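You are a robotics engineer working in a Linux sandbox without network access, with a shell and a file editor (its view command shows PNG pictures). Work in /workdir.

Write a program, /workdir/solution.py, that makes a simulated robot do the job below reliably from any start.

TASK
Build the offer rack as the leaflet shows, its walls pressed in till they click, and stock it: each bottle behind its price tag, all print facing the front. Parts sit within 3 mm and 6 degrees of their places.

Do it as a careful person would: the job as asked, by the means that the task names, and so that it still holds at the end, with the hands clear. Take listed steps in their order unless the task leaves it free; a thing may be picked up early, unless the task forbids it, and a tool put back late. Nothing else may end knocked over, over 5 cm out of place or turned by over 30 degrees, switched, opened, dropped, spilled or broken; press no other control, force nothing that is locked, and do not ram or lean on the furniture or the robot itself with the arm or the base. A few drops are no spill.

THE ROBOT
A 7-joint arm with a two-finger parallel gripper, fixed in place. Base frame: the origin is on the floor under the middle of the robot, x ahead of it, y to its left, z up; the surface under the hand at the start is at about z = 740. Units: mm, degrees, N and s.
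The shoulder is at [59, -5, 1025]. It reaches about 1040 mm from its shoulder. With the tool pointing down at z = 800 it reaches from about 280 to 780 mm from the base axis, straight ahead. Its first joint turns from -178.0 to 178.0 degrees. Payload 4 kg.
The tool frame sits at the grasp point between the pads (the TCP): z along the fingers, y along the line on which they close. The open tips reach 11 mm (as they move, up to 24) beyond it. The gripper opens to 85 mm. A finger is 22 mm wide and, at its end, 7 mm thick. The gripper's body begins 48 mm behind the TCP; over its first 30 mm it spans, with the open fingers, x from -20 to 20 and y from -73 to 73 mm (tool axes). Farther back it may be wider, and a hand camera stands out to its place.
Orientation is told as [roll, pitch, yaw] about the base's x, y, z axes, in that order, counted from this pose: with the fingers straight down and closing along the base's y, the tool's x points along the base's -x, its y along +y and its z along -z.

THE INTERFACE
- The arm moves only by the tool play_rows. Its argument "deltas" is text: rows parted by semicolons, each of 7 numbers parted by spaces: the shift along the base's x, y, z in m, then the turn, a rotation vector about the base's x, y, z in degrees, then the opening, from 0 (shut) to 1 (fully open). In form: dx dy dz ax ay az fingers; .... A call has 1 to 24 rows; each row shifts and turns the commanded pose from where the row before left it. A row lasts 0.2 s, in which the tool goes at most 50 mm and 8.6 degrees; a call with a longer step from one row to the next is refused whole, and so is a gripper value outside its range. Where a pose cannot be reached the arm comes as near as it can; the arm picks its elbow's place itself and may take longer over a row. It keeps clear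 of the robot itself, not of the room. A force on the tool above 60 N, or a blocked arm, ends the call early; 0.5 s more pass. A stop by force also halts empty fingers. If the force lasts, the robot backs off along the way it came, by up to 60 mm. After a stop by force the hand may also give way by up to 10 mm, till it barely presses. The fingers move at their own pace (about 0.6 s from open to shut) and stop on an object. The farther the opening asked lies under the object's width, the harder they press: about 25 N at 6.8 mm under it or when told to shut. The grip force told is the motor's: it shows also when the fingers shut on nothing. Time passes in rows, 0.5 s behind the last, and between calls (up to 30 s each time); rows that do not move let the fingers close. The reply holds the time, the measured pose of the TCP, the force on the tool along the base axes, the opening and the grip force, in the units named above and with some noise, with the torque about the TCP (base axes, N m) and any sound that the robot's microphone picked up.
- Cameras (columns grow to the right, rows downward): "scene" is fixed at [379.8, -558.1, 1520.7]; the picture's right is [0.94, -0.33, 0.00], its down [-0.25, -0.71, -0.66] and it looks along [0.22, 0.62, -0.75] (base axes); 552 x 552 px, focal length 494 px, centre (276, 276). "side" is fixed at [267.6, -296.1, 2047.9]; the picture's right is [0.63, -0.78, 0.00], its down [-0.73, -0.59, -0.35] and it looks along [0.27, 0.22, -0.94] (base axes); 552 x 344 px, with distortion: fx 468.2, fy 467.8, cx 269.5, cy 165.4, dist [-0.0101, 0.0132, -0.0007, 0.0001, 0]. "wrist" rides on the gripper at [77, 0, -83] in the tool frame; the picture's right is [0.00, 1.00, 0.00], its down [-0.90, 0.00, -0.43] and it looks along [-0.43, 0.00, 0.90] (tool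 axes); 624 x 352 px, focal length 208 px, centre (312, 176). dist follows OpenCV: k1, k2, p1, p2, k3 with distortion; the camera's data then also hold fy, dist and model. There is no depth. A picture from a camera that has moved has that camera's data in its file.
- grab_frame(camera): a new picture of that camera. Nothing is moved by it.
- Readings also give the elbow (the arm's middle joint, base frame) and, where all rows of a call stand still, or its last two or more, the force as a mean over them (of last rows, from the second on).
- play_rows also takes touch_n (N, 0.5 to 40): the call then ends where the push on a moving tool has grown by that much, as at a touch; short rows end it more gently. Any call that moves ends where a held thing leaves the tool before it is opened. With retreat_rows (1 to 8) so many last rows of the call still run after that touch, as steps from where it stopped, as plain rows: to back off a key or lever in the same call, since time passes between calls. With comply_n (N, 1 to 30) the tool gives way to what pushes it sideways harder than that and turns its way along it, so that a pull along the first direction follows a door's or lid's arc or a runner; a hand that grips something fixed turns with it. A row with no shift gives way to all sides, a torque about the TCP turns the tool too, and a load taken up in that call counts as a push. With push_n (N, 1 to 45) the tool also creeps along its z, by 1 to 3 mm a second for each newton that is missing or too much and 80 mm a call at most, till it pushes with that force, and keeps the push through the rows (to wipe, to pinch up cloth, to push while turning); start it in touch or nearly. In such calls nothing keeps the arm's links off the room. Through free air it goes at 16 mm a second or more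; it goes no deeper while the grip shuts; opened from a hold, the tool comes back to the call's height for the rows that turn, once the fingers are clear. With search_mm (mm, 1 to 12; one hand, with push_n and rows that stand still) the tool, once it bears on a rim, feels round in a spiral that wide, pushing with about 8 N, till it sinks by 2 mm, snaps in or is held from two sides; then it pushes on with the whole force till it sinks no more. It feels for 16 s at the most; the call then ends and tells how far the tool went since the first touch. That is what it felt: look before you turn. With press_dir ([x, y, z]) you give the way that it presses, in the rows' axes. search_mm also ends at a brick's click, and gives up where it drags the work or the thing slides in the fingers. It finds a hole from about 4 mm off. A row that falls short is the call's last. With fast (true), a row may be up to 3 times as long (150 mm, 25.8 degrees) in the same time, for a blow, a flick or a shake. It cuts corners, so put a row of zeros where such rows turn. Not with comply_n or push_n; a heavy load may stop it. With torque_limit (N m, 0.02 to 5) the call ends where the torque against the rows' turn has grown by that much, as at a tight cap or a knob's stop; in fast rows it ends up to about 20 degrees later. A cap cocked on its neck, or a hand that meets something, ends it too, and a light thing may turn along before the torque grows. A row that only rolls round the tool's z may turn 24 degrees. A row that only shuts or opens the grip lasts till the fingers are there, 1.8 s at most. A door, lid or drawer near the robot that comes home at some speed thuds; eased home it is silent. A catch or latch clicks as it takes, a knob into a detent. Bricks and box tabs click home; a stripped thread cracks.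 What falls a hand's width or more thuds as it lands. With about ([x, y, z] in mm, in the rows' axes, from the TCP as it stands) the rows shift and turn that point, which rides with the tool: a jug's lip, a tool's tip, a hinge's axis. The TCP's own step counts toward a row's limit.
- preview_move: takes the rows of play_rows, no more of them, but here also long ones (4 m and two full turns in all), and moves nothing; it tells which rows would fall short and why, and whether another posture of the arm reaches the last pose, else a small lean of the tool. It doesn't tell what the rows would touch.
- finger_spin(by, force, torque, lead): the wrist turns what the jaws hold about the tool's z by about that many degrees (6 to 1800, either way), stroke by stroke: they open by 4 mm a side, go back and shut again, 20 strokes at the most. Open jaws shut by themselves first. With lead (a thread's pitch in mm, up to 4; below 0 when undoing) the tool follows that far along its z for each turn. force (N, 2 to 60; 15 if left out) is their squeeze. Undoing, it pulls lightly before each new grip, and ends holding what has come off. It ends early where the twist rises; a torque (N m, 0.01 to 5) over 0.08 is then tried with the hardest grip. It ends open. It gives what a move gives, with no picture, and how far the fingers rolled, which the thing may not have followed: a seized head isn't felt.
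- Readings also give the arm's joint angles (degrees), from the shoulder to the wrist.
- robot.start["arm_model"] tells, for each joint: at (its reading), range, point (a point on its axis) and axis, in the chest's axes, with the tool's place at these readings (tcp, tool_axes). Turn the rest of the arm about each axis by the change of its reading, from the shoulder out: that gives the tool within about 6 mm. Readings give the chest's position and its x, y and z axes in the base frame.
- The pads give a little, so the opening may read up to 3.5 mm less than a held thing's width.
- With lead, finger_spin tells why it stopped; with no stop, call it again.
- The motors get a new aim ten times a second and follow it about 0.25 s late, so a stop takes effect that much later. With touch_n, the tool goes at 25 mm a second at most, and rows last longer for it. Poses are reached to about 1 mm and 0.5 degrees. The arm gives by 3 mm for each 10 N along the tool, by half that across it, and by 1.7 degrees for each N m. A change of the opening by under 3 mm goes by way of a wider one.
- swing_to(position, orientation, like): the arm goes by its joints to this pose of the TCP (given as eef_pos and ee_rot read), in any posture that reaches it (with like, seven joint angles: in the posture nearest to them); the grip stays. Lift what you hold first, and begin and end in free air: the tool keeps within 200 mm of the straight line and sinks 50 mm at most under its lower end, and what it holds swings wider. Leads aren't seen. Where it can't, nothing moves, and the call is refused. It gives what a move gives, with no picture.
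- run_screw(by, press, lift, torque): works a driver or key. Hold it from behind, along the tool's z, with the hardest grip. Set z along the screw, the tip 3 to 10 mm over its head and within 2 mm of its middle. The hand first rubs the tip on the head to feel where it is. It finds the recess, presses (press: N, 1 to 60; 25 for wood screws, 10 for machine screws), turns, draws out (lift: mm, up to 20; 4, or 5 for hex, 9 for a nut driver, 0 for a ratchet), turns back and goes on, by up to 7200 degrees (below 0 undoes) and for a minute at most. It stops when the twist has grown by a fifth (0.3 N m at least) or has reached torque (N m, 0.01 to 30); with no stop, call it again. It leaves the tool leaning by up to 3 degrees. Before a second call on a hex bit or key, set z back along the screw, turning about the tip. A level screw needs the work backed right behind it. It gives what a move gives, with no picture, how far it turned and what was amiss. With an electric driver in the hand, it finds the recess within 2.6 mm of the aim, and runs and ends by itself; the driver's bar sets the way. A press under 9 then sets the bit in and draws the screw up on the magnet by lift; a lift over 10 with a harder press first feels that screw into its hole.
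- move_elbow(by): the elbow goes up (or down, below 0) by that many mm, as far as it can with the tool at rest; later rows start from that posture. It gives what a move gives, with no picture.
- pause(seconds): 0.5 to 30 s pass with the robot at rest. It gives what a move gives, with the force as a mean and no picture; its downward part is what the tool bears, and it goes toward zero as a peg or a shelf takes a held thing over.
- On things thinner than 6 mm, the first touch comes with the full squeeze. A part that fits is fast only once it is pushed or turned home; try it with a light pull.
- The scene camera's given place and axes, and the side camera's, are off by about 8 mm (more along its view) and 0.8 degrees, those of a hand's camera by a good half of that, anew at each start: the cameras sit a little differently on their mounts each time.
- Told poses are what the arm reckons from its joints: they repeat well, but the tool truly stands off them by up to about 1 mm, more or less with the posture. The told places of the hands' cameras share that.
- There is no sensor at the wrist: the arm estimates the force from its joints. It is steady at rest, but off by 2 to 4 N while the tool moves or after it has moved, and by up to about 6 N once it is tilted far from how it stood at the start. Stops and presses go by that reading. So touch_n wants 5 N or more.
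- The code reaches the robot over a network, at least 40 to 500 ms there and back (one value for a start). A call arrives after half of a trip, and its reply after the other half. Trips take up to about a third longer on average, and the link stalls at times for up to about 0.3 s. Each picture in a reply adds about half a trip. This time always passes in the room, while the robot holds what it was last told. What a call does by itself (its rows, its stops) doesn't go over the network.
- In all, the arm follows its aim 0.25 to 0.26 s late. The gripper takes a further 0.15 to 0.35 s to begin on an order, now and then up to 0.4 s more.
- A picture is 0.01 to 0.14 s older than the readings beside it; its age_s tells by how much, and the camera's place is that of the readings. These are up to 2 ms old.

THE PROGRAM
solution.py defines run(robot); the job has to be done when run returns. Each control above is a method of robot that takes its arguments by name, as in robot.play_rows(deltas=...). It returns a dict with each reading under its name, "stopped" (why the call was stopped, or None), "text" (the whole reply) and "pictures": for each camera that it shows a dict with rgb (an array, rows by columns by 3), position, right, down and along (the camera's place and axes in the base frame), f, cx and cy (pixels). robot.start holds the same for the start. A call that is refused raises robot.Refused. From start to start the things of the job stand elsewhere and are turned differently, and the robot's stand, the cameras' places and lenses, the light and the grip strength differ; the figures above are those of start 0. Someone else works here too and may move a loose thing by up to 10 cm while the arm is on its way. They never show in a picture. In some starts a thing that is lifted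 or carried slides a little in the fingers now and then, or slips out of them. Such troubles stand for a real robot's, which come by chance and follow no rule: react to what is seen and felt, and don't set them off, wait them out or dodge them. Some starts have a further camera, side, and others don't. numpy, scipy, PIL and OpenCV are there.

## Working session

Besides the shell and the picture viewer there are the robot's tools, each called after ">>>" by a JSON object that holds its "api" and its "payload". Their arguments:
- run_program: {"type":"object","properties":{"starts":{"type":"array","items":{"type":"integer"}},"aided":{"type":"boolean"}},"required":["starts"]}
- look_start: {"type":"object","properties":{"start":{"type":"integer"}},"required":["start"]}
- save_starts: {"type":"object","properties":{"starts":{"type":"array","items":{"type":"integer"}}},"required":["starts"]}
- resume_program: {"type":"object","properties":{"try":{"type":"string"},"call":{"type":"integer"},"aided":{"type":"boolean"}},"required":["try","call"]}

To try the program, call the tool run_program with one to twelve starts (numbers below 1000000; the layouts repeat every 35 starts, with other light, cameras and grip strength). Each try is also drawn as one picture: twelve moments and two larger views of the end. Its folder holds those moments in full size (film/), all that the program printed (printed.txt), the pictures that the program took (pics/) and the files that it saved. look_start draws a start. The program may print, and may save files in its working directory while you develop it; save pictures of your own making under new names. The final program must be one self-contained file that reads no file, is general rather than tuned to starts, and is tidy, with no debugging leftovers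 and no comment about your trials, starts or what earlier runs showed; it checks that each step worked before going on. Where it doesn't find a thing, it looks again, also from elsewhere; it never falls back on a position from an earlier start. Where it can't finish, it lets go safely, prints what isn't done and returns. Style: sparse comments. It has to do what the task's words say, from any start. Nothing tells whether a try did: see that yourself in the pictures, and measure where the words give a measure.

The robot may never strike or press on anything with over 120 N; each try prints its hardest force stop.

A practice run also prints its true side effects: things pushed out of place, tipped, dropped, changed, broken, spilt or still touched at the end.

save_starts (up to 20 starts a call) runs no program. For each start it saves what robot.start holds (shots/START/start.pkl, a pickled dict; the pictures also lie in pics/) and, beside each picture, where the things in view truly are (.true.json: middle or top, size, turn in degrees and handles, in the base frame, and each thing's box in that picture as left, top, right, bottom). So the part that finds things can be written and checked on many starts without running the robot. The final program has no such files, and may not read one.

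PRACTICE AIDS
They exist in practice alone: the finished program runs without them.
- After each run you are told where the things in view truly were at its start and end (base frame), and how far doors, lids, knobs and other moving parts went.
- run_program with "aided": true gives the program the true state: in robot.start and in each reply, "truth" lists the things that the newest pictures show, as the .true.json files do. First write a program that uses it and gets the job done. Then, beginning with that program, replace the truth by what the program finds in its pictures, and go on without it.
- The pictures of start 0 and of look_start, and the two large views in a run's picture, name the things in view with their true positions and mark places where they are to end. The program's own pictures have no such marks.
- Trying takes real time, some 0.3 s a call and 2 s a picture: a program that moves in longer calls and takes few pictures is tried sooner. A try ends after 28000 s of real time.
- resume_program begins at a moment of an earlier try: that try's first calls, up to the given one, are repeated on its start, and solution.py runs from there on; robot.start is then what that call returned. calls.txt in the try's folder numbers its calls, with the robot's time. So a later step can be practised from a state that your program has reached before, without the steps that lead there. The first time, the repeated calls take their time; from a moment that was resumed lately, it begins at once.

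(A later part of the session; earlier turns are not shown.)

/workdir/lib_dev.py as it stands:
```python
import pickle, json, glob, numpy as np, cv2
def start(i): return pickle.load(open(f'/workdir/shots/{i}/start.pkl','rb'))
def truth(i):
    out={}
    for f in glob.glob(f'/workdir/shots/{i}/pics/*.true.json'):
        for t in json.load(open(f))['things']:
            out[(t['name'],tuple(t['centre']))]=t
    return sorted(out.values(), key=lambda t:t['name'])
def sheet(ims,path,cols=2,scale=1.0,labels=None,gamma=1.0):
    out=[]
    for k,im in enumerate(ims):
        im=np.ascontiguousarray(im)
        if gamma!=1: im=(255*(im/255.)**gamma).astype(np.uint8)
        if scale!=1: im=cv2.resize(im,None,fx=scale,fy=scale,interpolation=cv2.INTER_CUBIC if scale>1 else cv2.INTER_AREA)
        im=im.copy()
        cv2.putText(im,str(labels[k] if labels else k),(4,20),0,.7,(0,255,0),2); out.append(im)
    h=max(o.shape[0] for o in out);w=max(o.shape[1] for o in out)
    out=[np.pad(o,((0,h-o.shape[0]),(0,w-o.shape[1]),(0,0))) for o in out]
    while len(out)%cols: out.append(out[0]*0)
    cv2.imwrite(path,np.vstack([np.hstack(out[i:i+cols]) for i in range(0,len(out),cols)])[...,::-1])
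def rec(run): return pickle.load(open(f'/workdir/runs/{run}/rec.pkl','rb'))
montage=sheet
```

```bash
cd /workdir; cat src/d3_world.py
```

```text
# ---------------------------------------------------------------- what stands where

CELL = 6.0
GROUND = np.dstack([*np.mgrid[200:1250:CELL, -650:900:CELL], np.full((175, 259), TABLE)])
STOCK = ((HEADER, 1), (LUTEIN, 2), (IRON, 2), (FENCE, 1), (DIVIDER, 3), (LUTEIN_TAG, 1), (IRON_TAG, 1))
SURE, LIKELY, PRESENT = 0.55, 0.38, 0.3


def table_top(views):
    """The table, and which cells of the ground it covers."""
    wood = np.zeros(GROUND.shape[:2])
    for view in views:
        row, column, clear = view.index(*view.project(GROUND))
        wood += clear * view.odds[WOOD, row, column]
    wood = cv2.morphologyEx(np.uint8(wood > 0.8), cv2.MORPH_OPEN, np.ones((3, 3)))
    _, pieces, stats, _ = cv2.connectedComponentsWithStats(wood)
    outline = cv2.convexHull(cv2.findNonZero(np.uint8(pieces == 1 + stats[1:, cv2.CC_STAT_AREA].argmax())))
    outline = cv2.approxPolyDP(outline, 1, True)
    table = Thing(Table(GROUND[outline[:, 0, 1], outline[:, 0, 0]]), HERE)
    return table, cv2.fillConvexPoly(np.zeros_like(wood), outline, 1) > 0


def sightings(shape, backdrops, table, limit):
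    """Points over the table where several views show the shape's colour and nothing known has it."""
    heights = np.array([5, 17, 30, 45, 62, 82, 104.0])
    points = GROUND[table] + heights[:, None, None] * UP
    votes, seen = np.zeros((2, *points.shape[:2]))
    for backdrop in backdrops:
        view = backdrop.view
        known = backdrop.known[shape.colour]
        colour = view.odds[shape.colour] * ~known
        pixels, depth = view.project(points)
        row, column, clear = view.index(pixels, depth)
        clear &= (backdrop.depth[row // 2, column // 2] > depth - 3) & ~known[row, column]
        votes += clear * cv2.dilate(colour, np.ones((5, 5)))[row, column]
        seen += clear
    votes /= seen + 1.5
    best, level = np.zeros((2, *table.shape))
    best[table], level[table] = votes.max(0), heights[votes.argmax(0)]
    own, wide = (cv2.GaussianBlur(best, (0, 0), shape.radius / CELL * share) for share in (0.25, 1.0))
    best = (best > 0.42) * (1 + best + own - wide)
    while best.any() and limit:
        cell = np.unravel_index(best.argmax(), best.shape)
        yield GROUND[cell] + level[cell] * UP
        best[np.linalg.norm(GROUND - GROUND[cell], axis=2) < 0.55 * shape.radius + 12] = 0
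        limit -= 1


def scatter(shape, point, rest, number):
    """Random poses that put a patch of the shape's colour at the point, or over it if it is to rest so."""
    points, _, paints = shape.patches
    if rest:
        R = rot(2, RANDOM.uniform(0, 360, number)) @ rest.R
    else:
        R = Rotation.from_quat(RANDOM.normal(size=(number, 4))).as_matrix()
    p = point - np.einsum("nij,nj->ni", R, RANDOM.choice(points[paints == shape.colour], number))
    if rest:
        p[:, 2] = rest.p[2]
    return Pose(p, R)


def clutter(backdrops, known, table):
    """The height to which each cell is taken by something unknown."""
    known = cKDTree(known)
    maps = []
    for backdrop in backdrops:
        odds = backdrop.view.odds[:, ::2, ::2]
        free = odds[WOOD] + odds[FLOOR] + (backdrop.paint > WOOD) * np.take_along_axis(odds, backdrop.paint[None], 0)[0]
        rim = cv2.morphologyEx(np.uint8(backdrop.paint + 1), cv2.MORPH_GRADIENT, np.ones((3, 3))) > 0
        maps.append((cv2.erode(free, np.ones((2, 2))), rim))
    height = np.zeros(table.shape)
    for z in range(4, 290, 12):
        cells = cv2.dilate(np.uint8(height >= z - 24), np.ones((3, 3))).astype(bool) & table if z > 24 else table
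        points = GROUND[cells] + z * UP
        taken, seen = np.zeros((2, len(points)))
        for backdrop, (free, rim) in zip(backdrops, maps):
            pixels, depth = backdrop.view.project(points)
            row, column, clear = backdrop.view.index(pixels, depth)
            at = row // 2, column // 2
            clear &= (backdrop.depth[at] > depth + 2) & ~rim[at]
            taken += clear * (1 - free[at])
            seen += clear
        taken = taken > 0.62 * seen + 0.6
        taken[taken] = known.query(points[taken], distance_upper_bound=11)[0] > 11
        height[cells] = np.where(taken, z + 8, height[cells])
    return height


class World:
    def __init__(self):
        self.things, self.plinth = [], None
        self.tint = self.mount = self.table = self.top = None
        self.clutter = np.zeros((1, 3))
        self.room = np.zeros(GROUND.shape[:2])

    @property
    def seated(self):
        return [thing for thing in self.things if thing.place]

    @property
    def loose(self):
        return [thing for thing in self.things if not thing.place and thing.shape not in (PLINTH, LEAFLET)]

    @property
    def pedestals(self):
        return [thing for thing in self.loose if isinstance(thing.shape, Bottle) and thing.upright and thing.pose.p[2] < TABLE + 5]

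    def part_at(self, place):
        return next((thing for thing in self.seated if np.linalg.norm(thing.place.p - place.p) < 8), None)

    def place_near(self, thing, distance, angle):
        """The open place that this thing stands at, to within so many mm and degrees, or None."""
        for shape, place in STEPS:
            if shape is thing.shape and self.part_at(place) in (None, thing):
                for way in ways(shape, place):
                    if thing.pose.near(self.plinth.pose @ way, distance, angle):
                        return way
        return None

    def over_rack(self, point, margin=0):
        return box_distance_each(self.plinth.pose.local(point[None]))[0] <= margin

    def others(self, *skip):
        return [thing for thing in self.things if thing not in skip]

    def scene(self, *skip):
        return [self.table, *self.others(*skip)]

    def backdrops(self, views, *skip):
        return [Backdrop(view, self.scene(*skip)) for view in views]

    def obstacles(self, *skip):
        return np.vstack([self.clutter] + [thing.skin for thing in self.others(*skip)])

    def bare_table(self, margin):
        """Points of the table that lie this far from its edge and from anything unknown."""
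        return GROUND[::2, ::2][self.room[::2, ::2] > margin][:, :2]

    def in_working_space(self, point):
        """It lies over the table, or between the table and the robot."""
        corners = np.vstack([self.table.shape.corners[:, :2], SHOULDER[:2]])
        return cv2.pointPolygonTest(cv2.convexHull(corners.astype(np.float32)), point[:2].tolist(), False) > 0

    def move_rack(self, pose):
        motion = pose @ self.plinth.pose.inverse()
        for thing in self.seated:
            thing.pose = motion @ thing.pose
        self.plinth.pose = pose

    def view(self, picture, tool, gap):
        view = View(picture, tool, gap, self.tint, self.mount)
        self.tint = view.tint
        return view

    # ------------------------------------------------------------ finding

    def supports(self, point):
        """The levels on which something seen at this point may rest."""
        levels = [TABLE]
        for thing in self.things:
            if thing is self.plinth and self.over_rack(point, 15):
                levels += [TABLE + PLINTH_TOP, TABLE + SEAT]
            elif isinstance(thing.shape, Bottle) and thing.upright and np.hypot(*(thing.pose.p - point)[:2]) < 70:
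                levels += [thing.pose.p[2] + Bottle.height]
        return levels

    def find(self, shape, views, guesses=(), levels=None):
        """The likeliest further thing of this shape in the views, or None. One that has stayed put is favoured."""
        backdrops = self.backdrops(views)
        sure, thing = self.best_fit(shape, backdrops, guesses, LEVEL)
        sure += 0.15 * (sure > LIKELY) + 0.15 * (sure > 0.15 and not levels and self.over_rack(thing.middle))
        if sure < 0.75:
            points = list(sightings(shape, backdrops, self.top, 20))
            starts = [scatter(shape, point, rest.raised(level), 1500 if shape.radius > 100 else 500)
                      for point in points for rest, level in product(shape.rests(), levels or self.supports(point))]
            sure, thing = max((sure, thing), self.best_fit(shape, backdrops, starts, LEVEL), key=lambda fit: fit[0])
        if sure < SURE and not levels:
            starts = [scatter(shape, point, None, 3000) for point in points] + ([thing.pose] if thing else [])
            sure_askew, askew = self.best_fit(shape, backdrops, starts, FREE)
            if sure_askew > sure + 0.08:
                sure, thing = sure_askew, askew
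        return thing if sure > LIKELY else None

    def best_fit(self, shape, backdrops, starts, freedom):
        middle, views = shape.height / 2 * UP, [backdrop.view for backdrop in backdrops]
        freedom = freedom * np.repeat([max(shape.radius / 60, 0.6), 1], 3)
        rough = [search(shape.patches, backdrops, start, freedom, (7, 4), middle) for start in starts]
        rough = [Thing(shape, pose, askew=freedom.all()) for score, pose in rough if score > 0]
        rough.sort(key=lambda thing: -quality(backdrops, thing))
        fits, tried = [(0, None)], []
        for thing in rough:
            if len(tried) < 10 and not any(thing.pose.near(other, 8, 20) for other in tried):
                tried.append(thing.pose)
                spreads = (6, 4, 3, 2, 1.2) if freedom.all() else (3, 1.5)
                thing.pose = search(shape.patches, backdrops, thing.pose, freedom, spreads, middle)[1]
                refine(views, [thing], self.scene(), 4 * freedom)
                if self.could_be(thing):
                    fits.append((quality(backdrops, thing), thing))
        return max(fits, key=lambda fit: fit[0])

    def could_be(self, thing, *skip):
        """It rests on something and reaches into nothing."""
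        skin, table = thing.skin, self.table.shape
        gaps = {other: other.shape.distance(other.pose.local(skin)).min() for other in self.others(*skip)}
        if gaps.get(self.plinth, 1) < 0:
            gaps[self.plinth] = min(gaps[self.plinth] + FOOT, 0)
        gaps[self.table] = thing.pose.apply(thing.shape.corners)[:, 2].min() - TABLE
        rests = self.plinth not in gaps or any(gap < 7 for other, gap in gaps.items() if other.shape not in (LEAFLET, HEADER))
        return rests and min(gaps.values()) > -6 and table.distance(np.r_[thing.middle[:2], TABLE - 10]) < -6

    def find_plinth(self, views, seated):
        """The plinth's pose, or None. While it is bare, only its pockets tell the front."""
        shape = Rack(seated) if seated else PLINTH
        found = self.find(shape, views, [self.plinth.pose] if self.plinth else [], [TABLE])
        if found is None or seated:
            return found and found.pose
        ways = [Thing(PLINTH, found.pose @ flat(0, 0, turn, 0)) for turn in (0, 90, 180, 270)]
        for way in ways:
            refine(views, [way], self.scene(), 4 * LEVEL)
        backdrops = self.backdrops(views)
        return max(ways, key=lambda way: pocket_contrast(backdrops, way)).pose

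    def find_all(self, views):
        """Find everything anew; returns the shapes of which one is missing."""
        before, seated, self.things = self.things, self.seated, []
        self.table, self.top = table_top(views)
        leaflets = [thing.pose for thing in before if thing.shape is LEAFLET]
        self.things += filter(None, [self.find(LEAFLET, views, leaflets, [TABLE])])
        pose = self.find_plinth(views, seated)
        if pose is None:
            self.things = before
            return [PLINTH]
        self.plinth = self.plinth or Thing(PLINTH, pose)
        self.things += [self.plinth, *seated]
        self.move_rack(pose)
        if self.mount is None:
            self.calibrate(views)
        self.track_rack(views)
        self.things = self.others(*(thing for thing in seated if self.absent(views, thing)))
        rack = [self.plinth, *self.seated]
        self.things += filter(None, [self.find(LEAFLET, views, leaflets, [TABLE])])
        missing = []
        for shape, number in STOCK:
            guesses = [thing.pose for thing in before if thing.shape is shape and thing not in rack and not thing.askew]
            for _ in range(number - sum(thing.shape is shape for thing in rack)):
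                thing = self.find(shape, views, guesses)
                if thing:
                    self.things.append(thing)
                else:
                    missing.append(shape)
        for thing in self.others(*rack):
            refine(views, [thing], self.scene(thing), 3 * thing.freedom)
            self.turn_by_label(views, thing)
        height = clutter(self.backdrops(views), np.vstack([thing.skin for thing in self.things]), self.top)
        self.clutter = np.vstack([GROUND[0, :1], *(GROUND[height > z] + (z + 4) * UP for z in range(4, 290, 12))])
        self.room = CELL * cv2.distanceTransform(np.uint8(self.top & (height == 0)), cv2.DIST_L2, 5)
        return missing

    def calibrate(self, views):
        """Solve for the camera's seat on its mount together with the plinth's pose."""
        mount, plinth = np.zeros(6), self.plinth
        if self.mount:
            mount = HERE.step_to(self.mount)
        for reach in (9, 7, 5, 4, 3, 2, 2):
            rows = []
            for view in views:
                outline = Outline(Backdrop(view, self.scene(plinth)), plinth)
                if len(outline.points):
                    by_camera = -outline.leverage(view.camera.p) @ np.kron(np.eye(2), view.camera.R)
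                    rows.append(np.c_[by_camera, outline.leverage(plinth.middle), np.transpose(outline.match(reach))])
            rows = np.vstack(rows)
            spread = np.r_[3, 3, 6, 0.5, 0.5, 0.5, 10 * LEVEL]
            step = solve(rows[:, :12], rows[:, 12], rows[:, 13], spread, reach / 4, np.r_[mount, np.zeros(6)])
            mount += step[:6]
            self.mount = HERE.stepped(mount)
            self.move_rack(about(plinth.middle, step[6:]) @ plinth.pose)
            for view in views:
                view.remount(self.mount)

    # ------------------------------------------------------------ keeping track

    def track_rack(self, views):
        """Follow the rack through a small shift; False if it is not there."""
        plinth, before = self.plinth, self.plinth.pose
        rack = [plinth] + [thing for thing in self.seated if thing.shape.clicks]
        refine(views, rack, self.scene(*rack), 3 * LEVEL, (6, 3.5, 2, 2))
        for thing in self.seated:
            if thing not in rack:
                thing.pose = plinth.pose @ before.inverse() @ thing.pose
        return quality(self.backdrops(views, *rack), Thing(Rack(rack[1:]), plinth.pose)) > PRESENT

    def refit(self, backdrops, thing, trial):
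        """The trial thing moved to its best fit close by, and the quality of that."""
        shape, spreads = trial.shape, (3, 3, 2, 2, 1.5, 1) if trial.askew else (3, 2, 2, 1.2)
        _, trial.pose = search(shape.patches, backdrops, trial.pose, trial.freedom, spreads, shape.height / 2 * UP)
        refine([backdrop.view for backdrop in backdrops], [trial], self.scene(thing), 3 * trial.freedom)
        if isinstance(shape, Bottle):
            trial.pose = trial.pose @ flat(0, 0, (trial.pose.inverse() @ thing.pose).yaw, 0)
        return quality(backdrops, trial), trial

    def track(self, views, thing):
        """Follow a loose thing through a small shift; False if it is not there."""
        shape, backdrops = thing.shape, self.backdrops(views, thing)
        poses = [thing.pose]
        if isinstance(shape, Plate) and not thing.place:
            if self.place_near(thing, 5, 10):
                poses.append(thing.pose.raised(FOOT))
            if shape.panel:
                poses.append(thing.pose @ HALF_TURN)
        sure, fit = max((self.refit(backdrops, thing, replace(thing, pose=pose)) for pose in poses), key=lambda fit: fit[0])
        if sure < SURE + 0.05:
            sure_askew, askew = self.refit(backdrops, thing, replace(fit, askew=True))
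            if sure_askew > sure + 0.1 and not askew.pose.near(fit.pose, 4, 5) and self.could_be(askew, thing):
                sure, fit = sure_askew, askew
        there = sure > (PRESENT if self.over_rack(thing.middle) else LIKELY)
        if there:
            thing.pose, thing.askew = fit.pose, fit.askew
        return there

    def turn_by_label(self, views, thing):
        """Take a standing bottle's turn from its label; False if too little of that is seen to be sure."""
        if not (isinstance(thing.shape, Bottle) and thing.upright):
            return True
        turn, fit = read_label(self.backdrops(views, thing), thing, 0.2 * self.over_rack(thing.middle))
        if fit > LIKELY:
            thing.pose = thing.pose @ flat(0, 0, turn, 0)
        return fit > SURE

    def tally(self, views, thing):
        """The shares of the thing's surface that are in sight, that show its paint and that show wood."""
        return sum(backdrop.tally(thing) for backdrop in self.backdrops(views, thing)) / thing.shape.area

    def absent(self, views, thing):
        """A bottle of the rack does not show where it should."""
        seen, right, _ = self.tally(views, thing)
        return isinstance(thing.shape, Bottle) and right < 0.3 * (seen - 0.05)

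    def vanished(self, views, *skip):
        """The things in whose place the views show bare table."""
        tallies = {thing: self.tally(views, thing) for thing in self.others(*skip)}
        return [thing for thing, (seen, _, wood) in tallies.items() if wood > 0.6 * seen + 0.08 and not self.track(views, thing)]
```

```bash
cd /workdir; cat src/e_plan.py
```

```text
# ---------------------------------------------------------------- planning

HOVER = 42.0
FOOT_GAP = 24.0
JOINT_SWEEP = np.array([1, 1, 0.7, 0.7, 0.4, 0.4, 0.2])
DRAWN_IN = (13, 0, 88, 0, 79)
EASY_REACH = 560.0
HOPELESS = 40.0
COST, FIRST = attrgetter("cost"), itemgetter(0)


def strain(tool, gap, obstacles, lift=HOVER):
    """How hard it is for the hand to come down to this pose (inf: it cannot)."""
    cost, _ = posture(tool, tool.raised(lift))
    if not np.isfinite(cost) or hand_bottom(tool, gap) < TABLE + 5 or hand_bottom(tool, gap, 3) < TABLE + 16:
        return np.inf
    fingers, body = hand_clearance(tool, gap, obstacles), hand_clearance(tool, gap, obstacles, first=2)
    if fingers < 1 or body < 4:
        return np.inf
    return cost + 4 * max(0, 1 - fingers / 9) ** 2 + 12 * max(0, 1 - body / 24) ** 2


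def backed(tool, by):
    return tool.shifted(-by * tool.R[:, 2])


def nearby(points, pose, radius=420):
    return points[np.hypot(*(points[:, :2] - pose.p[:2]).T) < radius]


@dataclass(frozen=True, eq=False)
class Pick:
    cost: float
    hold: Pose = None
    entry: Pose = None
    closing: Pose = None
    gap: float = 0.0
    by_foot: bool = False


@dataclass(frozen=True, eq=False)
class Move:
    cost: float
    pick: Pick = None
    goal: Pose = None
    pedestal: Thing = None
    place: Pose = None
    nudge: bool = False
    stroke: np.ndarray = None


def tipped(pivot, angle):
    R = rot(0, angle)
    return Pose(pivot - R @ pivot, R)


def plan_pick(part, hold, obstacles):
    """A plate out of upright reach is met with a leaning hand and tipped into line with it."""
    shape, tool = part.shape, part.pose @ hold
    best = Pick(strain(tool, shape.open_gap, obstacles), hold, tool, tool, shape.open_gap)
    if best.cost > 4:
        narrow = Pick(strain(tool, shape.release_gap + 2, obstacles) + 2, hold, tool, tool, shape.release_gap + 2)
        best = min(best, narrow, key=COST)
    if best.cost <= 4 or isinstance(shape, Bottle) or not part.upright or abs(part.pose.p[2] - TABLE) > 5:
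        return best
    toward = np.sign(part.pose.local(SHOULDER)[1])
    pinch = (shape.height - shape.bite / 2) * UP
    for lean in (10, 18, 26, 34, 42, -10, -18):
        cost = 2.5 + (lean / 17) ** 2
        if cost >= best.cost:
            continue
        angle = -toward * lean
        entry = part.pose @ tipped(pinch, angle) @ hold
        gap = shape.thick + 15 + shape.bite * np.tan(np.radians(abs(lean)))
        cost += strain(entry, gap, obstacles)
        edge = np.array([0, -np.sign(angle) * shape.foot[1] / 2, 0])
        for pivot, extra in ((edge, 0), (pinch, 2)):
            if cost + extra < best.cost:
                leaning = part.pose @ tipped(pivot, angle)
                closing = leaning @ hold
                room = cKDTree(obstacles).query(leaning.apply(shape.skin))[0].min()
                if room > 9 and np.isfinite(strain(closing, gap, obstacles)):
                    best = Pick(cost + extra, hold, entry, closing, gap)
    return best


def best_move(shape, part, goals, at_start, at_goal):
    """The cheapest direct move; with no part or no goals, only the other end counts."""
    best = Move(np.inf)
    for hold, cost in holds(shape):
        if cost >= best.cost:
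            break
        goal = None
        if goals:
            strains = [strain(goal @ hold, shape.release_gap, at_goal, shape.lift) for goal in goals]
            cost, goal = cost + min(strains), goals[np.argmin(strains)]
        if cost < best.cost:
            pick = plan_pick(part, hold, at_start) if part else Pick(0, hold)
            if cost + pick.cost < best.cost:
                best = Move(cost + pick.cost, pick, goal)
    return best


def picks(world, part):
    """The ways in which a part can be taken where it is, easiest first."""
    near, options = nearby(world.obstacles(part), part.pose), []
    for hold, cost in holds(part.shape):
        if (part.pose @ hold).R[2, 2] < -0.4:
            pick = plan_pick(part, hold, near)
            options.append(replace(pick, cost=cost + pick.cost))
    for hold, cost in part.shape.foot_holds() if isinstance(part.shape, Plate) else ():
        tool = part.pose @ hold
        if tool.R[2, 2] < -0.5:
            options.append(Pick(cost + strain(tool.raised(4), FOOT_GAP, near), hold, tool, tool, FOOT_GAP, True))
    return sorted((pick for pick in options if np.isfinite(pick.cost)), key=COST)


def free_spots(world, part):
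    """Bare places on the table with room for the part, some way apart, easiest to reach first."""
    spots = world.bare_table(part.shape.radius + 6)
    spots = spots[cKDTree(world.obstacles(part)[:, :2]).query(spots)[0] > part.shape.radius + 12]
    spots = spots[np.argsort(abs(np.hypot(*spots.T) - EASY_REACH) + 0.25 * np.hypot(*(spots - part.pose.p[:2]).T))]
    while len(spots):
        yield spots[0]
        spots = spots[np.hypot(*(spots - spots[0]).T) > 45]


def rest_for(world, part, hold, then=None, drawback=lambda spot: 0):
    """The cost and pose of standing a part in this hold on the table, to be taken by the hold `then`."""
    shape, obstacles, best = part.shape, world.obstacles(part), (np.inf, None)
    spots = ((drawback(spot), spot) for spot in free_spots(world, part))
    for k, (extra, spot) in enumerate(islice((option for option in spots if np.isfinite(option[0])), 35)):
        near = nearby(obstacles, flat(*spot, 0))
        for rest in (flat(*spot, yaw) for yaw in range(0, 360, 20)):
            cost = extra + strain(rest @ hold, shape.open_gap, near)
            if then and cost < best[0]:
                cost += strain(rest @ then, shape.open_gap, near)
            if cost < best[0] and world.in_working_space(backed(rest @ hold, HAND).p):
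                best = cost, rest
        if best[0] < 0.4 * (k + 1):
            break
    return best


def perch(world, part, hold, bottle, spot):
    """The cost and pose of standing a plate that is held by its foot on the cap of a bottle at this spot."""
    near, best = nearby(world.obstacles(part, bottle), flat(*spot, 0)), (np.inf, None)
    above_cap = cKDTree(near[near[:, 2] > TABLE + Bottle.height + 3])
    x = hold.apply(tip_reach(FOOT) * UP)[0]
    for yaw in range(0, 360, 10):
        rest = flat(*spot, yaw, TABLE + Bottle.height) @ flat(np.sign(x) * BESIDE_CAP - x, 0, 0, 0)
        level = rest @ hold
        cost = posture(level, level.raised(30), backed(level, 40))[0]
        if cost < best[0] and world.in_working_space(backed(level, HAND).p):
            room = min(hand_clearance(level, FOOT_GAP, near), hand_clearance(backed(level, 40), FOOT_GAP, near),
                       above_cap.query(rest.apply(part.shape.skin))[0].min())
            cost += 12 * max(0, 1 - room / 24) ** 2
            if room > 5 and cost < best[0]:
                best = cost, rest
    return best


def plan_standing(world, part, then=None, **options):
    """Stand a part on bare table. A lying plate is held by its foot, so it goes onto a cap, with room for a level hand."""
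    best, tilts = Move(np.inf), set()
    for pick in picks(world, part):
        tilt = round(pick.hold.R[2, 0], 1)
        if pick.by_foot and pick.cost < best.cost:
            for bottle in world.pedestals:
                cost, rest = perch(world, part, pick.hold, bottle, bottle.pose.p[:2])
                best = min(best, Move(pick.cost + cost, pick, rest, bottle), key=COST)
        elif pick.cost < best.cost and tilt not in tilts and len(tilts) < 5:
            tilts.add(tilt)
            cost, rest = rest_for(world, part, pick.hold, then, **options)
            best = min(best, Move(pick.cost + cost, pick, rest), key=COST)
    return best


def pulls(world, part):
    """Shifts that crowd a lying part no more than it is, those into the open first. Crosswise, a bottle rolls a little way."""
    skin, obstacles, rolls = part.skin[::2], world.obstacles(part), isinstance(part.shape, Bottle)
    level = (obstacles[:, 2] > skin[:, 2].min() + 3) & (obstacles[:, 2] < skin[:, 2].max() + 14)
    others, table = cKDTree(obstacles[level, :2]), cKDTree(world.bare_table(20))
    crowd, off_table = (others.query(skin[:, :2])[0] < 7).sum(), table.query(part.middle[:2])[0]
    options = []
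    for heading in range(0, 360, 90 if rolls else 20):
        across = rolls and heading % 180 > 0
        for distance in range(10, 21 if across else 250, 10):
            shift = rot(2, bearing(part.pose.R[:, 2]) + heading) @ (distance, 0, 0)
            gaps, middle = others.query((skin + shift)[:, :2])[0], (part.middle + shift)[:2]
            if (gaps < 7).sum() > 1.2 * crowd or table.query(middle)[0] > max(off_table, 10):
                break
            if distance % (20 if across else 40) == 0:
                cost = distance / 80 + abs(np.hypot(*middle) - EASY_REACH) / 70 - min(gaps.min(), 60) / 20
                options.append((cost, shift, across))
    return [option[1:] for option in sorted(options, key=FIRST)]


def presses(part):
    """Poses in which the shut fingertips hover just over a lying part, each with a measure of how poor it is."""
    shape = part.shape
    spots = product((0, -0.5, 0.5) if shape.clicks else (0,), (0.5, 0.3, 0.7))
    for (x, z), lean, heading, roll in product(spots, (0, 22, 42), range(0, 360, 45), (0, 90, 180, 270)):
        if lean or not roll:
            R = rot(2, bearing(part.pose.R[:, 2]) + heading) @ rot(1, lean) @ rot(2, roll) @ TOOL_DOWN
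            top = part.pose.apply(np.array([x * shape.radius, 0, z * shape.height])) + (shape.width / 2 + 10) * UP
            tool = Pose(top - tip_reach(0) * R[:, 2], R)
            yield tool.raised(top[2] - hand_bottom(tool, 0)), (lean / 25) ** 2 + abs(x) + 3 * abs(z - 0.5)


def plan_drag(world, part):
    """Pull a lying part along under the shut fingertips, if possible to where it is easily taken."""
    here, near, best = part.pose, nearby(world.obstacles(part), part.pose, 600), Move(np.inf)
    tools = sorted(((cost + strain(tool, 0, near), tool) for tool, cost in presses(part)), key=FIRST)
    tools = [option for option in tools[:30] if np.isfinite(option[0])]
    for rank, (shift, rolls) in enumerate(pulls(world, part)[:16] if tools else ()):
        if rank / 2 + tools[0][0] >= best.cost:
            break
        lead, stroke = -shift / 2 * rolls, shift * (1 + rolls)
        cost, tool = min(((cost + sum(strain(tool.shifted(lead + share * stroke), 0, near) for share in (0.3, 0.6, 1))
                           + posture(tool.shifted(lead), tool.shifted(lead + stroke))[0], tool) for cost, tool in tools), key=FIRST)
        part.pose = here.shifted(shift)
        cost = (cost + rank) / 2 + min([pick.cost for pick in picks(world, part)] + [HOPELESS])
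        best = min(best, Move(cost, Pick(0, entry=tool.shifted(lead)), part.pose, stroke=stroke), key=COST)
        part.pose = here
    return best


def plan_move(world, part, place):
    """Straight to the place, or first to where it can be taken in a better hold."""
    shape, obstacles = part.shape, world.obstacles(part)
    almost = world.place_near(part, 13, 20)
    goals = [world.plinth.pose @ way for way in ([almost] if almost else ways(shape, place))]
    at_start, at_goal = nearby(obstacles, part.pose), nearby(obstacles, goals[0])
    if part.upright or almost:
        move = best_move(shape, part, goals, at_start, at_goal)
        move = replace(move, place=move.goal and world.plinth.pose.inverse() @ move.goal, nudge=bool(almost))
        if move.cost < 6 or almost and move.pick:
            return move
    put = best_move(shape, None, goals, None, at_goal)
    stand = plan_standing(world, part, put.pick and put.pick.hold)
    if part.upright:
        return min(move, replace(stand, cost=stand.cost + put.cost + 5), key=COST)
    if min((pick.cost for pick in picks(world, part)), default=np.inf) < 9:
        return stand
    drag = plan_drag(world, part)
    return drag if drag.cost + 4 < stand.cost else stand


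def clearings(world, part):
    """Other things whose move may let the hand get on with this part, each with the planner of that move."""
    outline = cKDTree(part.skin[:, :2])

    def gap(thing):
        return outline.query(thing.skin[:, :2])[0].min()

    def crowding(spot):
        return 0 if outline.query(spot)[0] > 175 else np.inf

    for pick in [pick for pick in picks(world, part) if pick.by_foot][:1]:
        for bottle in world.pedestals:
            yield bottle, partial(plan_standing, world, bottle,
                                  drawback=lambda spot: crowding(spot) + perch(world, part, pick.hold, bottle, spot)[0])
    for thing in sorted(world.loose, key=gap):
        if thing is not part and gap(thing) < 110:
            yield thing, partial(plan_standing, world, thing, drawback=crowding) if thing.upright else partial(plan_drag, world, thing)


def placing_costs(world, plinth):
    """How hard each step is with the plinth at this pose."""
    around = nearby(world.obstacles(world.plinth, *world.seated), plinth)
    rack = plinth.apply(PLINTH.skin)
    for shape, place in STEPS:
        if not world.part_at(place):
            yield best_move(shape, None, ways(shape, plinth @ place), None, np.vstack([around, rack])).cost
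        rack = np.vstack([rack, (plinth @ place).apply(shape.skin)])


def plinth_holds(world):
    """Holds with one fingertip in the middle pocket and one in a side pocket, or on a wall."""
    if not world.seated:
        for x, flip, tilt in product((-29.5, 29.5), (90, 270), (0, 10, -10)):
            R = rot(0, tilt) @ rot(2, flip) @ TOOL_DOWN
            tip = np.array([x, 7.5, PLINTH_TOP - 6.5 + 11 * abs(R[1, 2])])
            yield Pose(tip - tip_reach(46) * R[:, 2], R), 51.5, 46, (tilt / 10) ** 2
    for wall in world.seated:
        if wall.shape in (FENCE, DIVIDER):
            for hold, cost in holds(wall.shape)[:30]:
                yield wall.place @ hold, wall.shape.open_gap, wall.shape.thick, cost


def plan_shift(world):
    """(hold, gap, width, pose) to slide the plinth to if some place is beyond reach, else None."""
    here = world.plinth.pose
    if max(placing_costs(world, here), default=0) < 11:
        return None
    obstacles = world.obstacles(world.plinth, *world.seated)
    tree, table = cKDTree(obstacles[:, :2]), cKDTree(world.bare_table(4))
    room = min(14.0, tree.query(here.apply(PLINTH.skin)[:, :2])[0].min() - 1)
    inward = bearing(SHOULDER - here.p)
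    grips = list(plinth_holds(world))
    for reach in (44, 75, 110):
        best = (np.inf, None)
        for heading, turn in product((0, 35, -35, 65, -65), (0, 22, -22)):
            step = np.r_[rot(2, inward + heading) @ (reach, 0, 0), 0, 0, turn]
            way = np.vstack([here.stepped(step * t).apply(PLINTH.skin)[:, :2] for t in (0.3, 0.6, 1)])
            there = here.stepped(step)
            outline = there.apply(PLINTH.skin)
            fresh = box_distance_each(here.local(outline)) > 15
            if tree.query(way)[0].min() < room or table.query(outline[fresh, :2])[0].max(initial=0) > 18:
                continue
            grip_cost, grip = min(
                ((cost + strain(here @ hold, gap, obstacles) + strain(there @ hold, gap, obstacles),
                  (hold, gap, width)) for hold, gap, width, cost in grips),
                key=FIRST, default=(np.inf, None))
            total = grip_cost + abs(turn) / 8
            for cost in placing_costs(world, there):
                total += cost if cost < 11 else np.inf
                if total >= best[0]:
                    break
            if total < best[0]:
                best = (total, grip + (there,))
        if best[1]:
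            return best[1]
    return None


def box_distance_each(points):
    return np.hypot(*np.maximum(abs(points[:, :2]) - np.divide(PLINTH.size, 2), 0).T)


def sight(tool, points, normals, blockers):
    """How well the wrist camera sees each of these points of a surface."""
    camera = tool @ CAMERA
    x, y, depth = camera.local(points).T
    clear = (abs(x) < 1.3 * depth) & (-0.75 * depth < y) & (y < 0.08 * depth)
    for thing in blockers:
        eye = thing.pose.local(camera.p)
        rays = thing.pose.local(points) - eye
        for solid in thing.shape.solids:
            clear &= solid.hit(eye, rays) > 0.98
    return clear * np.maximum(dot(normals, unit(camera.p - points)), 0) * np.minimum(200 / depth, 1.1) ** 2


def viewpoints(world, thing, near):
    """Free poses, if possible like the pose `near`, of which each adds most to what is seen of the thing."""
    shape, obstacles = thing.shape, nearby(world.obstacles(), thing.pose, 600)
    points, areas, paints = (part[:150] for part in shape.patches)
    weights = np.ones(len(points))
    if isinstance(shape, Bottle) and world.over_rack(thing.middle):
        weights += 6 * (paints == shape.colour) * (points[:, 2] < 55) * (points[:, 1] < -14)
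    points, normals = thing.pose.apply(points), unit(areas) @ thing.pose.R.T
    blockers = [other for other in world.others(thing) if np.linalg.norm(other.middle - thing.middle) < 170 + other.shape.radius]
    q_near = posture(near)[1][0]
    outward = rot(2, bearing(thing.middle))
    level = rot(2, bearing(-near.R[:, 0])) @ TOOL_DOWN
    leans = [outward @ rot(1, lean) @ outward.T for lean in (0, -22, 18)]
    turns = [near.R] + [lean @ rot(2, turn) @ level for lean in leans for turn in range(0, 360, 45)]
    offsets = (35, 75, 110), (35, -75, 110), (25, 120, 90), (25, -120, 90), (35, 0, 120), (-15, 60, 130), (-15, -60, 130)
    options = []
    for R, offset, further in product(turns, offsets, (0, 65)):
        tool = Pose(thing.middle - R @ np.add(offset, (0, 0, further + max(0, shape.height / 2 - 35))), R)
        q, cost = postures(tool)
        options.append(((cost + abs(q - q_near) @ JOINT_SWEEP / 25).min(), tool))
    options.sort(key=FIRST)
    free = ((cost, tool) for cost, tool in options if cost < 16 and hand_bottom(tool, 85) > TABLE + 50
            and hand_clearance(tool, 85, obstacles) > 22)
    options = [(cost, tool, sight(tool, points, normals, blockers)) for cost, tool in islice(free, 120)]
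    seen = np.zeros(len(points))
    while options:
        gains = [np.average(np.sqrt(seen + more), weights=weights) - 0.022 * cost for cost, _, more in options]
        _, tool, more = options[np.argmax(gains)]
        seen += more
        options = [option for option in options if np.linalg.norm((option[1] @ CAMERA).p - (tool @ CAMERA).p) > 70]
        yield tool


class Route:
    """Finds a clear way for the hand and what it holds."""

    def __init__(self, obstacles, gap, load=None):
        self.obstacles, self.gap = obstacles, gap
        self.tree = cKDTree(obstacles)
        self.load = np.zeros((0, 3)) if load is None else load[::3]

    def bottom(self, tool):
        return tool.apply(self.load)[:, 2].min(initial=hand_bottom(tool, self.gap))

    def clearance(self, tool):
        load = self.tree.query(tool.apply(self.load), distance_upper_bound=60)[0].min(initial=60)
        return min(load, hand_clearance(tool, self.gap, self.obstacles), self.bottom(tool) - TABLE)

    def clear(self, tools, margin):
        """The margin holds throughout, save where an end of the way is itself tighter."""
        run = np.cumsum([0] + [np.linalg.norm(a.p - b.p) for a, b in zip(tools, tools[1:])])
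        need = np.minimum(0.6 * self.clearance(tools[0]) + 0.15 * np.maximum(run - 40, 0), margin)
        need = np.minimum(0.6 * self.clearance(tools[-1]) + 0.15 * np.maximum(run[-1] - run - 40, 0), need)
        coarse_first = sorted(range(len(tools)), key=lambda k: -(k & -k))
        return all(self.clearance(tools[k]) >= need[k] for k in coarse_first)

    def line_clear(self, a, b, margin=12):
        step = a.step_to(b)
        samples = int(np.linalg.norm(step[:3]) / 12 + np.linalg.norm(step[3:]) / 5) + 2
        return self.clear([a.stepped(step * t) for t in np.linspace(0, 1, samples)], margin)

    def exits(self, tool):
        """Ways from this pose into open air, shortest first; each is a list of poses."""
        frame = 38 * rot(2, bearing(tool.p - SHOULDER))
        tight, limit = min(14.0, 0.85 * self.clearance(tool)), posture(tool)[0] + 7
        lean = np.cross(tool.R[:, 2], -UP)
        order = count()
        queue, seen = [(0.0, next(order), (0, 0, 0, 0), [])], set()
        while queue and len(seen) < 900:
            cost, _, cell, way = heappop(queue)
            if cell in seen:
                continue
            pose = tool.stepped(np.r_[frame @ cell[:3], 8 * cell[3] * unit(lean)])
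            if way and (posture(way[-1], pose)[0] > limit or self.clearance(pose) < tight):
                seen.add(cell)
                continue
            if way and not self.line_clear(way[-1], pose):
                continue
            seen.add(cell)
            way = way + [pose]
            if self.bottom(pose) > TABLE + 108 and self.clearance(pose) > 16:
                yield way
            for step in product((-1, 0, 1), (-1, 0, 1), (0, 1), range(1 + (8 * cell[3] + 5 < tool.lean))):
                length = np.hypot(*step[:2]) + 0.35 * step[2] + 1.5 * step[3]
                heappush(queue, (cost + length, next(order), tuple(np.add(cell, step)), way))

    def shortened(self, way):
        far = next((k for k in range(len(way) - 1, 1, -1) if self.line_clear(way[0], way[k])), 1)
        return way[:1] + (self.shortened(way[far:]) if len(way) > 1 else [])

    def swing_clear(self, qa, qb):
        tools = [forward(q)[0] for q in np.linspace(qa, qb, int(abs(qb - qa) @ JOINT_SWEEP / 2.5) + 3)]
        return min(map(self.bottom, tools)) > TABLE + 100 and self.clear(tools, 32)

    def find(self, start, q_start, goal, q_goal):
        """(poses to rise by, joint angles to swing through, poses to come down by), as low as is safe."""
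        outs, ins = self.exits(start), self.exits(goal)
        out, into = next(outs, None), next(ins, None)
        for height in (0, 140, 175, 210, 245, 280):
            while out and self.bottom(out[-1]) < TABLE + height:
                out = next(outs, None)
            while into and self.bottom(into[-1]) < TABLE + height:
                into = next(ins, None)
            if not out or not into:
                break
            path = [nearest_posture(out[-1], q_start), nearest_posture(into[-1], q_goal)]
            if self.swing_clear(*path):
                return self.shortened(out), path, self.shortened(into)[::-1]
        ends = [self.draw_in(start, q_start), self.draw_in(goal, q_goal)]
        if None in ends or not self.swing_clear(ends[0][2], ends[1][2]):
            return None
        return ends[0][0], [*ends[0][1:], *ends[1][:0:-1]], ends[1][0][::-1]

    def draw_in(self, tool, like):
        """A way out and on to a posture high up near the robot."""
        for way in islice(self.exits(tool), 150):
            q = nearest_posture(way[-1], like)
            hub = np.r_[q[0], DRAWN_IN, q[6]]
            if self.swing_clear(q, hub):
                return self.shortened(way), q, hub
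        return None


def nearest_posture(tool, like):
    q, cost = postures(tool)
    return q[np.argmin(abs(q - like).sum(1) + np.where(np.isfinite(cost), cost, 1e4))]
```

```bash
cd /workdir; cat dev/spy.py dev/stress.py dev/vc.py dev/lg.sh; ls runs | tail -30
```

```text
import pickle, time, traceback
KIND={'rack plinth':PLINTH,'red header board':HEADER,'blue front fence':FENCE,'grey divider':DIVIDER,'brown price tag':IRON_TAG,'purple price tag':LUTEIN_TAG,'small iron bottle':IRON,'small lutein bottle':LUTEIN,'leaflet':LEAFLET}
REC=[];LAST={'truth':[]};LOG=open('log.txt','w')
def say(*a): print(*a,file=LOG,flush=True)
def tpose(t):
    p=flat(*t['centre'][:2],t['yaw']+(90 if 'div' in t['name'] else 0),t['centre'][2]-t['size'][2]/2)
    return p@flat(0,-96.5,0,0) if t['name']=='leaflet' else p
def err(th):
    c=[t for t in LAST['truth'] if KIND.get(t['name']) is th.shape]
    t=min(c,key=lambda t:np.linalg.norm(t['centre']-th.middle),default=None)
    if t is None: return f'{th.shape.name} unseen'
    if th.shape is LEAFLET: return f'leaflet {(th.pose.p-tpose(t).p).round().tolist()}'
    tilt=np.degrees(np.arccos(np.clip(th.pose.R[2,2],-1,1)))
    return f"{th.shape.name} at {th.middle.round().astype(int).tolist()} e{(th.middle-t['centre']).round(1).tolist()} yaw {wrap(th.pose.yaw-tpose(t).yaw,th.shape.period):.1f} tilt {tilt:.0f}/{t['tilt']}{' askew' if th.askew else ''}"
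class Spy:
    def __init__(s,r): s.r=r;s.start=r.start;s.Refused=r.Refused;REC.append(('start',{k:v for k,v in r.start.items() if k!='pictures'}))
    def __getattr__(s,n):
        def f(**k):
            try: r=getattr(s.r,n)(**k)
            except s.r.Refused as e: say(f'{len(REC)} {n} REFUSED {e}');REC.append((n,str(e)));raise
            keep={a:b for a,b in r.items() if a!='pictures'}
            if n=='grab_frame':
                LAST['truth']=r.get('truth',[]);pic=dict(r['pictures']['wrist']);pic['rgb']=cv2.imencode('.png',np.asarray(pic['rgb']))[1];keep['pictures']={'wrist':pic}
                say(len(REC),'PIC')
            elif 't' in r:
                who='<'.join(fr.name for fr in traceback.extract_stack()[::-1][1:8] if fr.name not in('slide','still','w','g','rows','jump'))
                say(f"{len(REC)} t{r['t']} {who} { {a:b for a,b in k.items() if a not in('deltas','position','orientation','like','press_dir')} or ''} {r['eef_pos']} {r['ee_rot']} F{r['force']} g{r['finger_gap']}/{r['grasp_force']} q{np.round(r['joint angles']).astype(int).tolist()} {r.get('heard','')} {(r['stopped'] or '').replace('; the commanded pose is now the measured one','').replace('the force on the tool changed by as much as was asked','touch')[:200]}")
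            REC.append((n,keep))
            return r
        return f
def hook(cls,name,after):
    orig=getattr(cls,name)
    def w(s,*a,**k):
        try: r=orig(s,*a,**k)
        except Mishap as e: say('# MISHAP in',name,e);raise
        except Exception: say('# ERROR',traceback.format_exc());raise
        after(s,r,*a);return r
    setattr(cls,name,w)
def off(w,th):
    ds=[(w.plinth.pose@way).inverse()@th.pose for sh,pl in STEPS if sh is th.shape for way in ways(sh,pl)]
    d=min(ds,key=lambda d:np.linalg.norm(d.p)+abs(d.yaw)/100);return f'off {d.p.round(1).tolist()} {d.yaw:.1f}'
def true_offs(T):
    pl=next((tpose(t) for t in T if t['name']=='rack plinth'),None);out=[]
    for sh,place in STEPS if pl else ():
        c=[((pl@place).inverse()@tpose(t),t) for t in T if KIND.get(t['name']) is sh]
        d,t=min(c,key=lambda d:np.linalg.norm(d[0].p),default=(None,None))
        out.append(d and (d.p,wrap(d.yaw,sh.period),t['tilt']))
    return out
def after_accept(s,r,part,n):
    if s.world.over_rack(part.middle):
        k=min(range(11),key=lambda k:np.linalg.norm((s.world.plinth.pose@STEPS[k][1]).p-part.pose.p));t=(true_offs(LAST['truth']) or [None]*11)[k]
        say('# ACCEPT',k,n,bool(r),off(s.world,part),'true',t and (t[0].round(1).tolist(),round(t[1]),t[2]))
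hook(Job,'confirm',lambda s,r,v,th:say('# confirm',len(v),err(th)))
hook(Job,'examine',lambda s,r,th,near:say('# examined',len(r),err(th)))
hook(Job,'accept',after_accept)
hook(Job,'take',lambda s,r,th,pick,v:say('# took',th.shape.name,f'lean {pick.hold.lean:.0f} cost {pick.cost:.1f} gap {pick.gap:.0f} foot {pick.by_foot} tipped {pick.entry is not pick.closing}'))
hook(Job,'drag',lambda s,r,th,m:say('# dragged',th.shape.name,m.stroke.round().tolist(),f'cost {m.cost:.0f} lean {m.pick.entry.lean:.0f}'))
hook(Job,'advance',lambda s,r,*a:None)
hook(Job,'recover',lambda s,r:None)
hook(World,'find_all',lambda s,r,v:say('# found',len(v),'missing',[x.name for x in r],*['\n#   '+err(t) for t in s.things if not t.place]))
hook(World,'turn_by_label',lambda s,r,v,th:r or say('# label unread',len(v)))
SNAP=[]
def snap(kind,job_or_world,views,thing):
    w=getattr(job_or_world,'world',job_or_world);P=lambda p:p and (p.p,p.R)
    SNAP.append(dict(kind=kind,call=len(REC),views=[(v.number,P(v.tool),v.gap) for v in views],thing=w.things.index(thing) if thing in w.things else None,
        held=w.things.index(JOB[0].arm.part) if JOB[0].arm.part in w.things else None,
        things=[(t.shape.name,P(t.pose),P(t.place),t.askew) for t in w.things],table=w.table and w.table.shape.corners[:len(w.table.shape.corners)//2]+0.5*UP,top=w.top,mount=P(w.mount),tint=w.tint,clutter=w.clutter.astype('f4'),room=w.room.astype('f4')))
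JOB=[]
def before(cls,name,f):
    orig=getattr(cls,name)
    def w(s,*a,**k): f(s,*a);return orig(s,*a,**k)
    setattr(cls,name,w)
before(Job,'confirm',lambda s,v,th:snap('confirm',s,v,th))
before(World,'find_all',lambda s,v:snap('survey',s,v,None))
hook(Job,'look',lambda s,r:setattr(r,'number',len(REC)-1))
def run(robot):
    t0=time.time();job=Job(Spy(robot));JOB.append(job)
    try: job.run()
    except Exception as e: print('ERR',repr(e)[:300],[f.name for f in traceback.extract_tb(e.__traceback__)])
    try:
        job.look();o=true_offs(LAST['truth'])
        print('offs',' '.join('?' if t is None else f'{np.linalg.norm(t[0]):.1f}/{t[1]:.0f}' for t in o[5:]),'walls',round(max([np.linalg.norm(t[0]) for t in o[:5] if t],default=-1),1),end=' ')
    except Exception as e: print(repr(e))
    pickle.dump(REC,open('rec2.pkl','wb'));pickle.dump(SNAP,open('snap.pkl','wb'))
    print('real',round(time.time()-t0),'cpu',round(time.process_time()),'pics',sum(n=='grab_frame' for n,_ in REC))


# Practice only: lets held parts fall on purpose, to exercise the recovery.
DROP={'left':4,'at':None};RNG=np.random.default_rng()
def arm_drop(s,r,th,pick,v):
    DROP['at']=None
    if DROP['left'] and RNG.random()<(0.45 if isinstance(th.shape,Bottle) else 0.15 if pick.by_foot else 0.3): DROP['at']=int(RNG.choice([0,0,1,2,2]))
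hook(Job,'take',arm_drop)
plain=Spy.__getattr__
def dropping(s,n):
    f=plain(s,n)
    def g(**k):
        arm=JOB[0].arm if JOB else None
        if n in('play_rows','swing_to') and arm and arm.part and DROP['at'] is not None and 'touch_n' not in k and 'push_n' not in k:
            DROP['at']-=1
            if DROP['at']<0:
                DROP['at']=None;DROP['left']-=1
                if n=='swing_to':
                    d=(np.array(k['position'])-arm.pose.p)*(1,1,0)*RNG.uniform(.2,.9);m=int(np.linalg.norm(d)/22)+1
                    rows=[[*(d/m/1000),0,0,0,0] for _ in range(min(m,18))]
                else: rows=[[float(v) for v in r.split()] for r in k['deltas'].split(';')]
                j=len(rows)-2 if n=='swing_to' else int(RNG.integers(len(rows)));j=max(j,0)
                rows+=[[0]*7 for _ in range(max(0,j+6-len(rows)))]
                for r in rows[j:j+3]: r[6]=(arm.width+4)/85
                say('# DROP',arm.part.shape.name,n,'row',j,'of',len(rows),'hold lean',round(arm.hold.lean),'from',arm.part.pose.p.round().tolist())
                reply=plain(s,'play_rows')(deltas=';'.join(' '.join(f'{v:.6f}' for v in r) for r in rows[:24]))
                reply['stopped']=reply['stopped'] or 'dropped'
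                return reply
        return f(**k)
    return g
Spy.__getattr__=dropping
"""Loads the present sources and the snapshots of a dev run."""
import sys,os,time,functools; sys.path.insert(0,'/workdir')
from lib_dev import *
for n in('a_geometry','b_shapes','c_kin','d1_view','d2_fit','d3_world','e_plan','f_arm','g_job'):
    f=f'/workdir/src/{n}.py';exec(compile(open(f).read(),f,'exec'))
np.set_printoptions(suppress=True,linewidth=170,precision=2)
KIND={'rack plinth':PLINTH,'red header board':HEADER,'blue front fence':FENCE,'grey divider':DIVIDER,'brown price tag':IRON_TAG,'purple price tag':LUTEIN_TAG,'small iron bottle':IRON,'small lutein bottle':LUTEIN,'leaflet':LEAFLET}
NAMED={s.name:s for s in KIND.values()}
def tpose(t):
    p=flat(*t['centre'][:2],t['yaw']+(90 if 'div' in t['name'] else 0),t['centre'][2]-t['size'][2]/2)
    return p@flat(0,-96.5,0,0) if t['name']=='leaflet' else p
@functools.lru_cache(2)
def load(run): return [pickle.load(open(f'/workdir/runs/{run}/{n}.pkl','rb')) for n in('rec2','snap')]
def scene(run,s):
    REC=load(run)[0];P=lambda p:p and Pose(*p);w=World()
    w.things=[Thing(NAMED[n],P(p),P(pl),a) for n,p,pl,a in s['things']]
    w.plinth=next((t for t in w.things if t.shape is PLINTH),None)
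    if s['table'] is not None: w.table=Thing(Table(s['table']),HERE)
    w.top,w.mount,w.tint,w.clutter,w.room=s['top'],P(s['mount']),s['tint'],s['clutter'],s['room']
    views=[]
    for k,tool,gap in s['views']:
        r=REC[k][1];pic=r['pictures']['wrist'];v=w.view(dict(pic,rgb=cv2.imdecode(pic['rgb'],1)),P(tool),gap);v.truth=r.get('truth',[]);views.append(v)
    pick=lambda k:None if k is None else w.things[k]
    return w,views,pick(s['thing']),pick(s['held'])
def at(run,call): return scene(run,next(s for s in load(run)[1] if s['call']>=call))
def true_of(views,th):
    c=[t for v in views[::-1] for t in v.truth if KIND.get(t['name']) is th.shape]
    return min(c,key=lambda t:np.linalg.norm(t['centre']-th.middle),default=None)
def err(views,th):
    t=true_of(views,th)
    if t is None: return 'unseen'
    tilt=np.degrees(np.arccos(np.clip(th.pose.R[2,2],-1,1)))
    return f"{th.shape.name[:9]} e{(th.middle-t['centre']).round(1).tolist()} yaw {wrap(th.pose.yaw-tpose(t).yaw,th.shape.period):.1f} tilt {tilt:.0f}/{t['tilt']}{' askew' if th.askew else ''}"
COL=np.array([(200,160,110),(70,35,10),(255,255,255),(230,20,20),(80,200,255),(70,70,80),(150,50,230),(255,230,0),(0,200,0),(0,0,0)],'u1')
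def overlay(V,things,extra=None):
    d,p,o=V.render(things);im=(255*(V.rgb/255)**.7).astype('u1');o2=np.kron(o,np.ones((2,2),'i1'))
    im[cv2.morphologyEx((o2+1).astype('u1'),cv2.MORPH_GRADIENT,np.ones((2,2)))>0]=(0,255,0)
    if extra is not None:
        u,z=V.project(extra);r,c,ok=V.index(u,z);im[r[ok],c[ok]]=(255,0,255)
    return im
def paints(V): return COL[V.odds.argmax(0)]
def show(ims,cols=2,scale=1.0):
    if os.path.exists('/tmp/a.png'): os.remove('/tmp/a.png')
    montage(ims,'/tmp/a.png',cols,scale)
#!/bin/bash
# the program's notes of a run, without the lists of the surveys
grep -n '^#' /workdir/runs/$1/log.txt | grep -v -E '#   |# confirm|MISHAP in (confirm|examine|take)|label unread' | sed 's/# MISHAP in [a-z]* /!! /; s/ foot False//; s/ tipped False//' | cut -c1-${2:-150}
011_start13
011_start2
011_start23
011_start31
011_start4
011_start5
011_start6
011_start9
012_start16
012_start23
012_start31
012_start33
012_start4
012_start6
013_start101
013_start102
013_start103
013_start104
013_start105
013_start106
014_start101
014_start102
015_start107
015_start108
015_start109
015_start110
015_start111
015_start112
015_start113
015_start114
```

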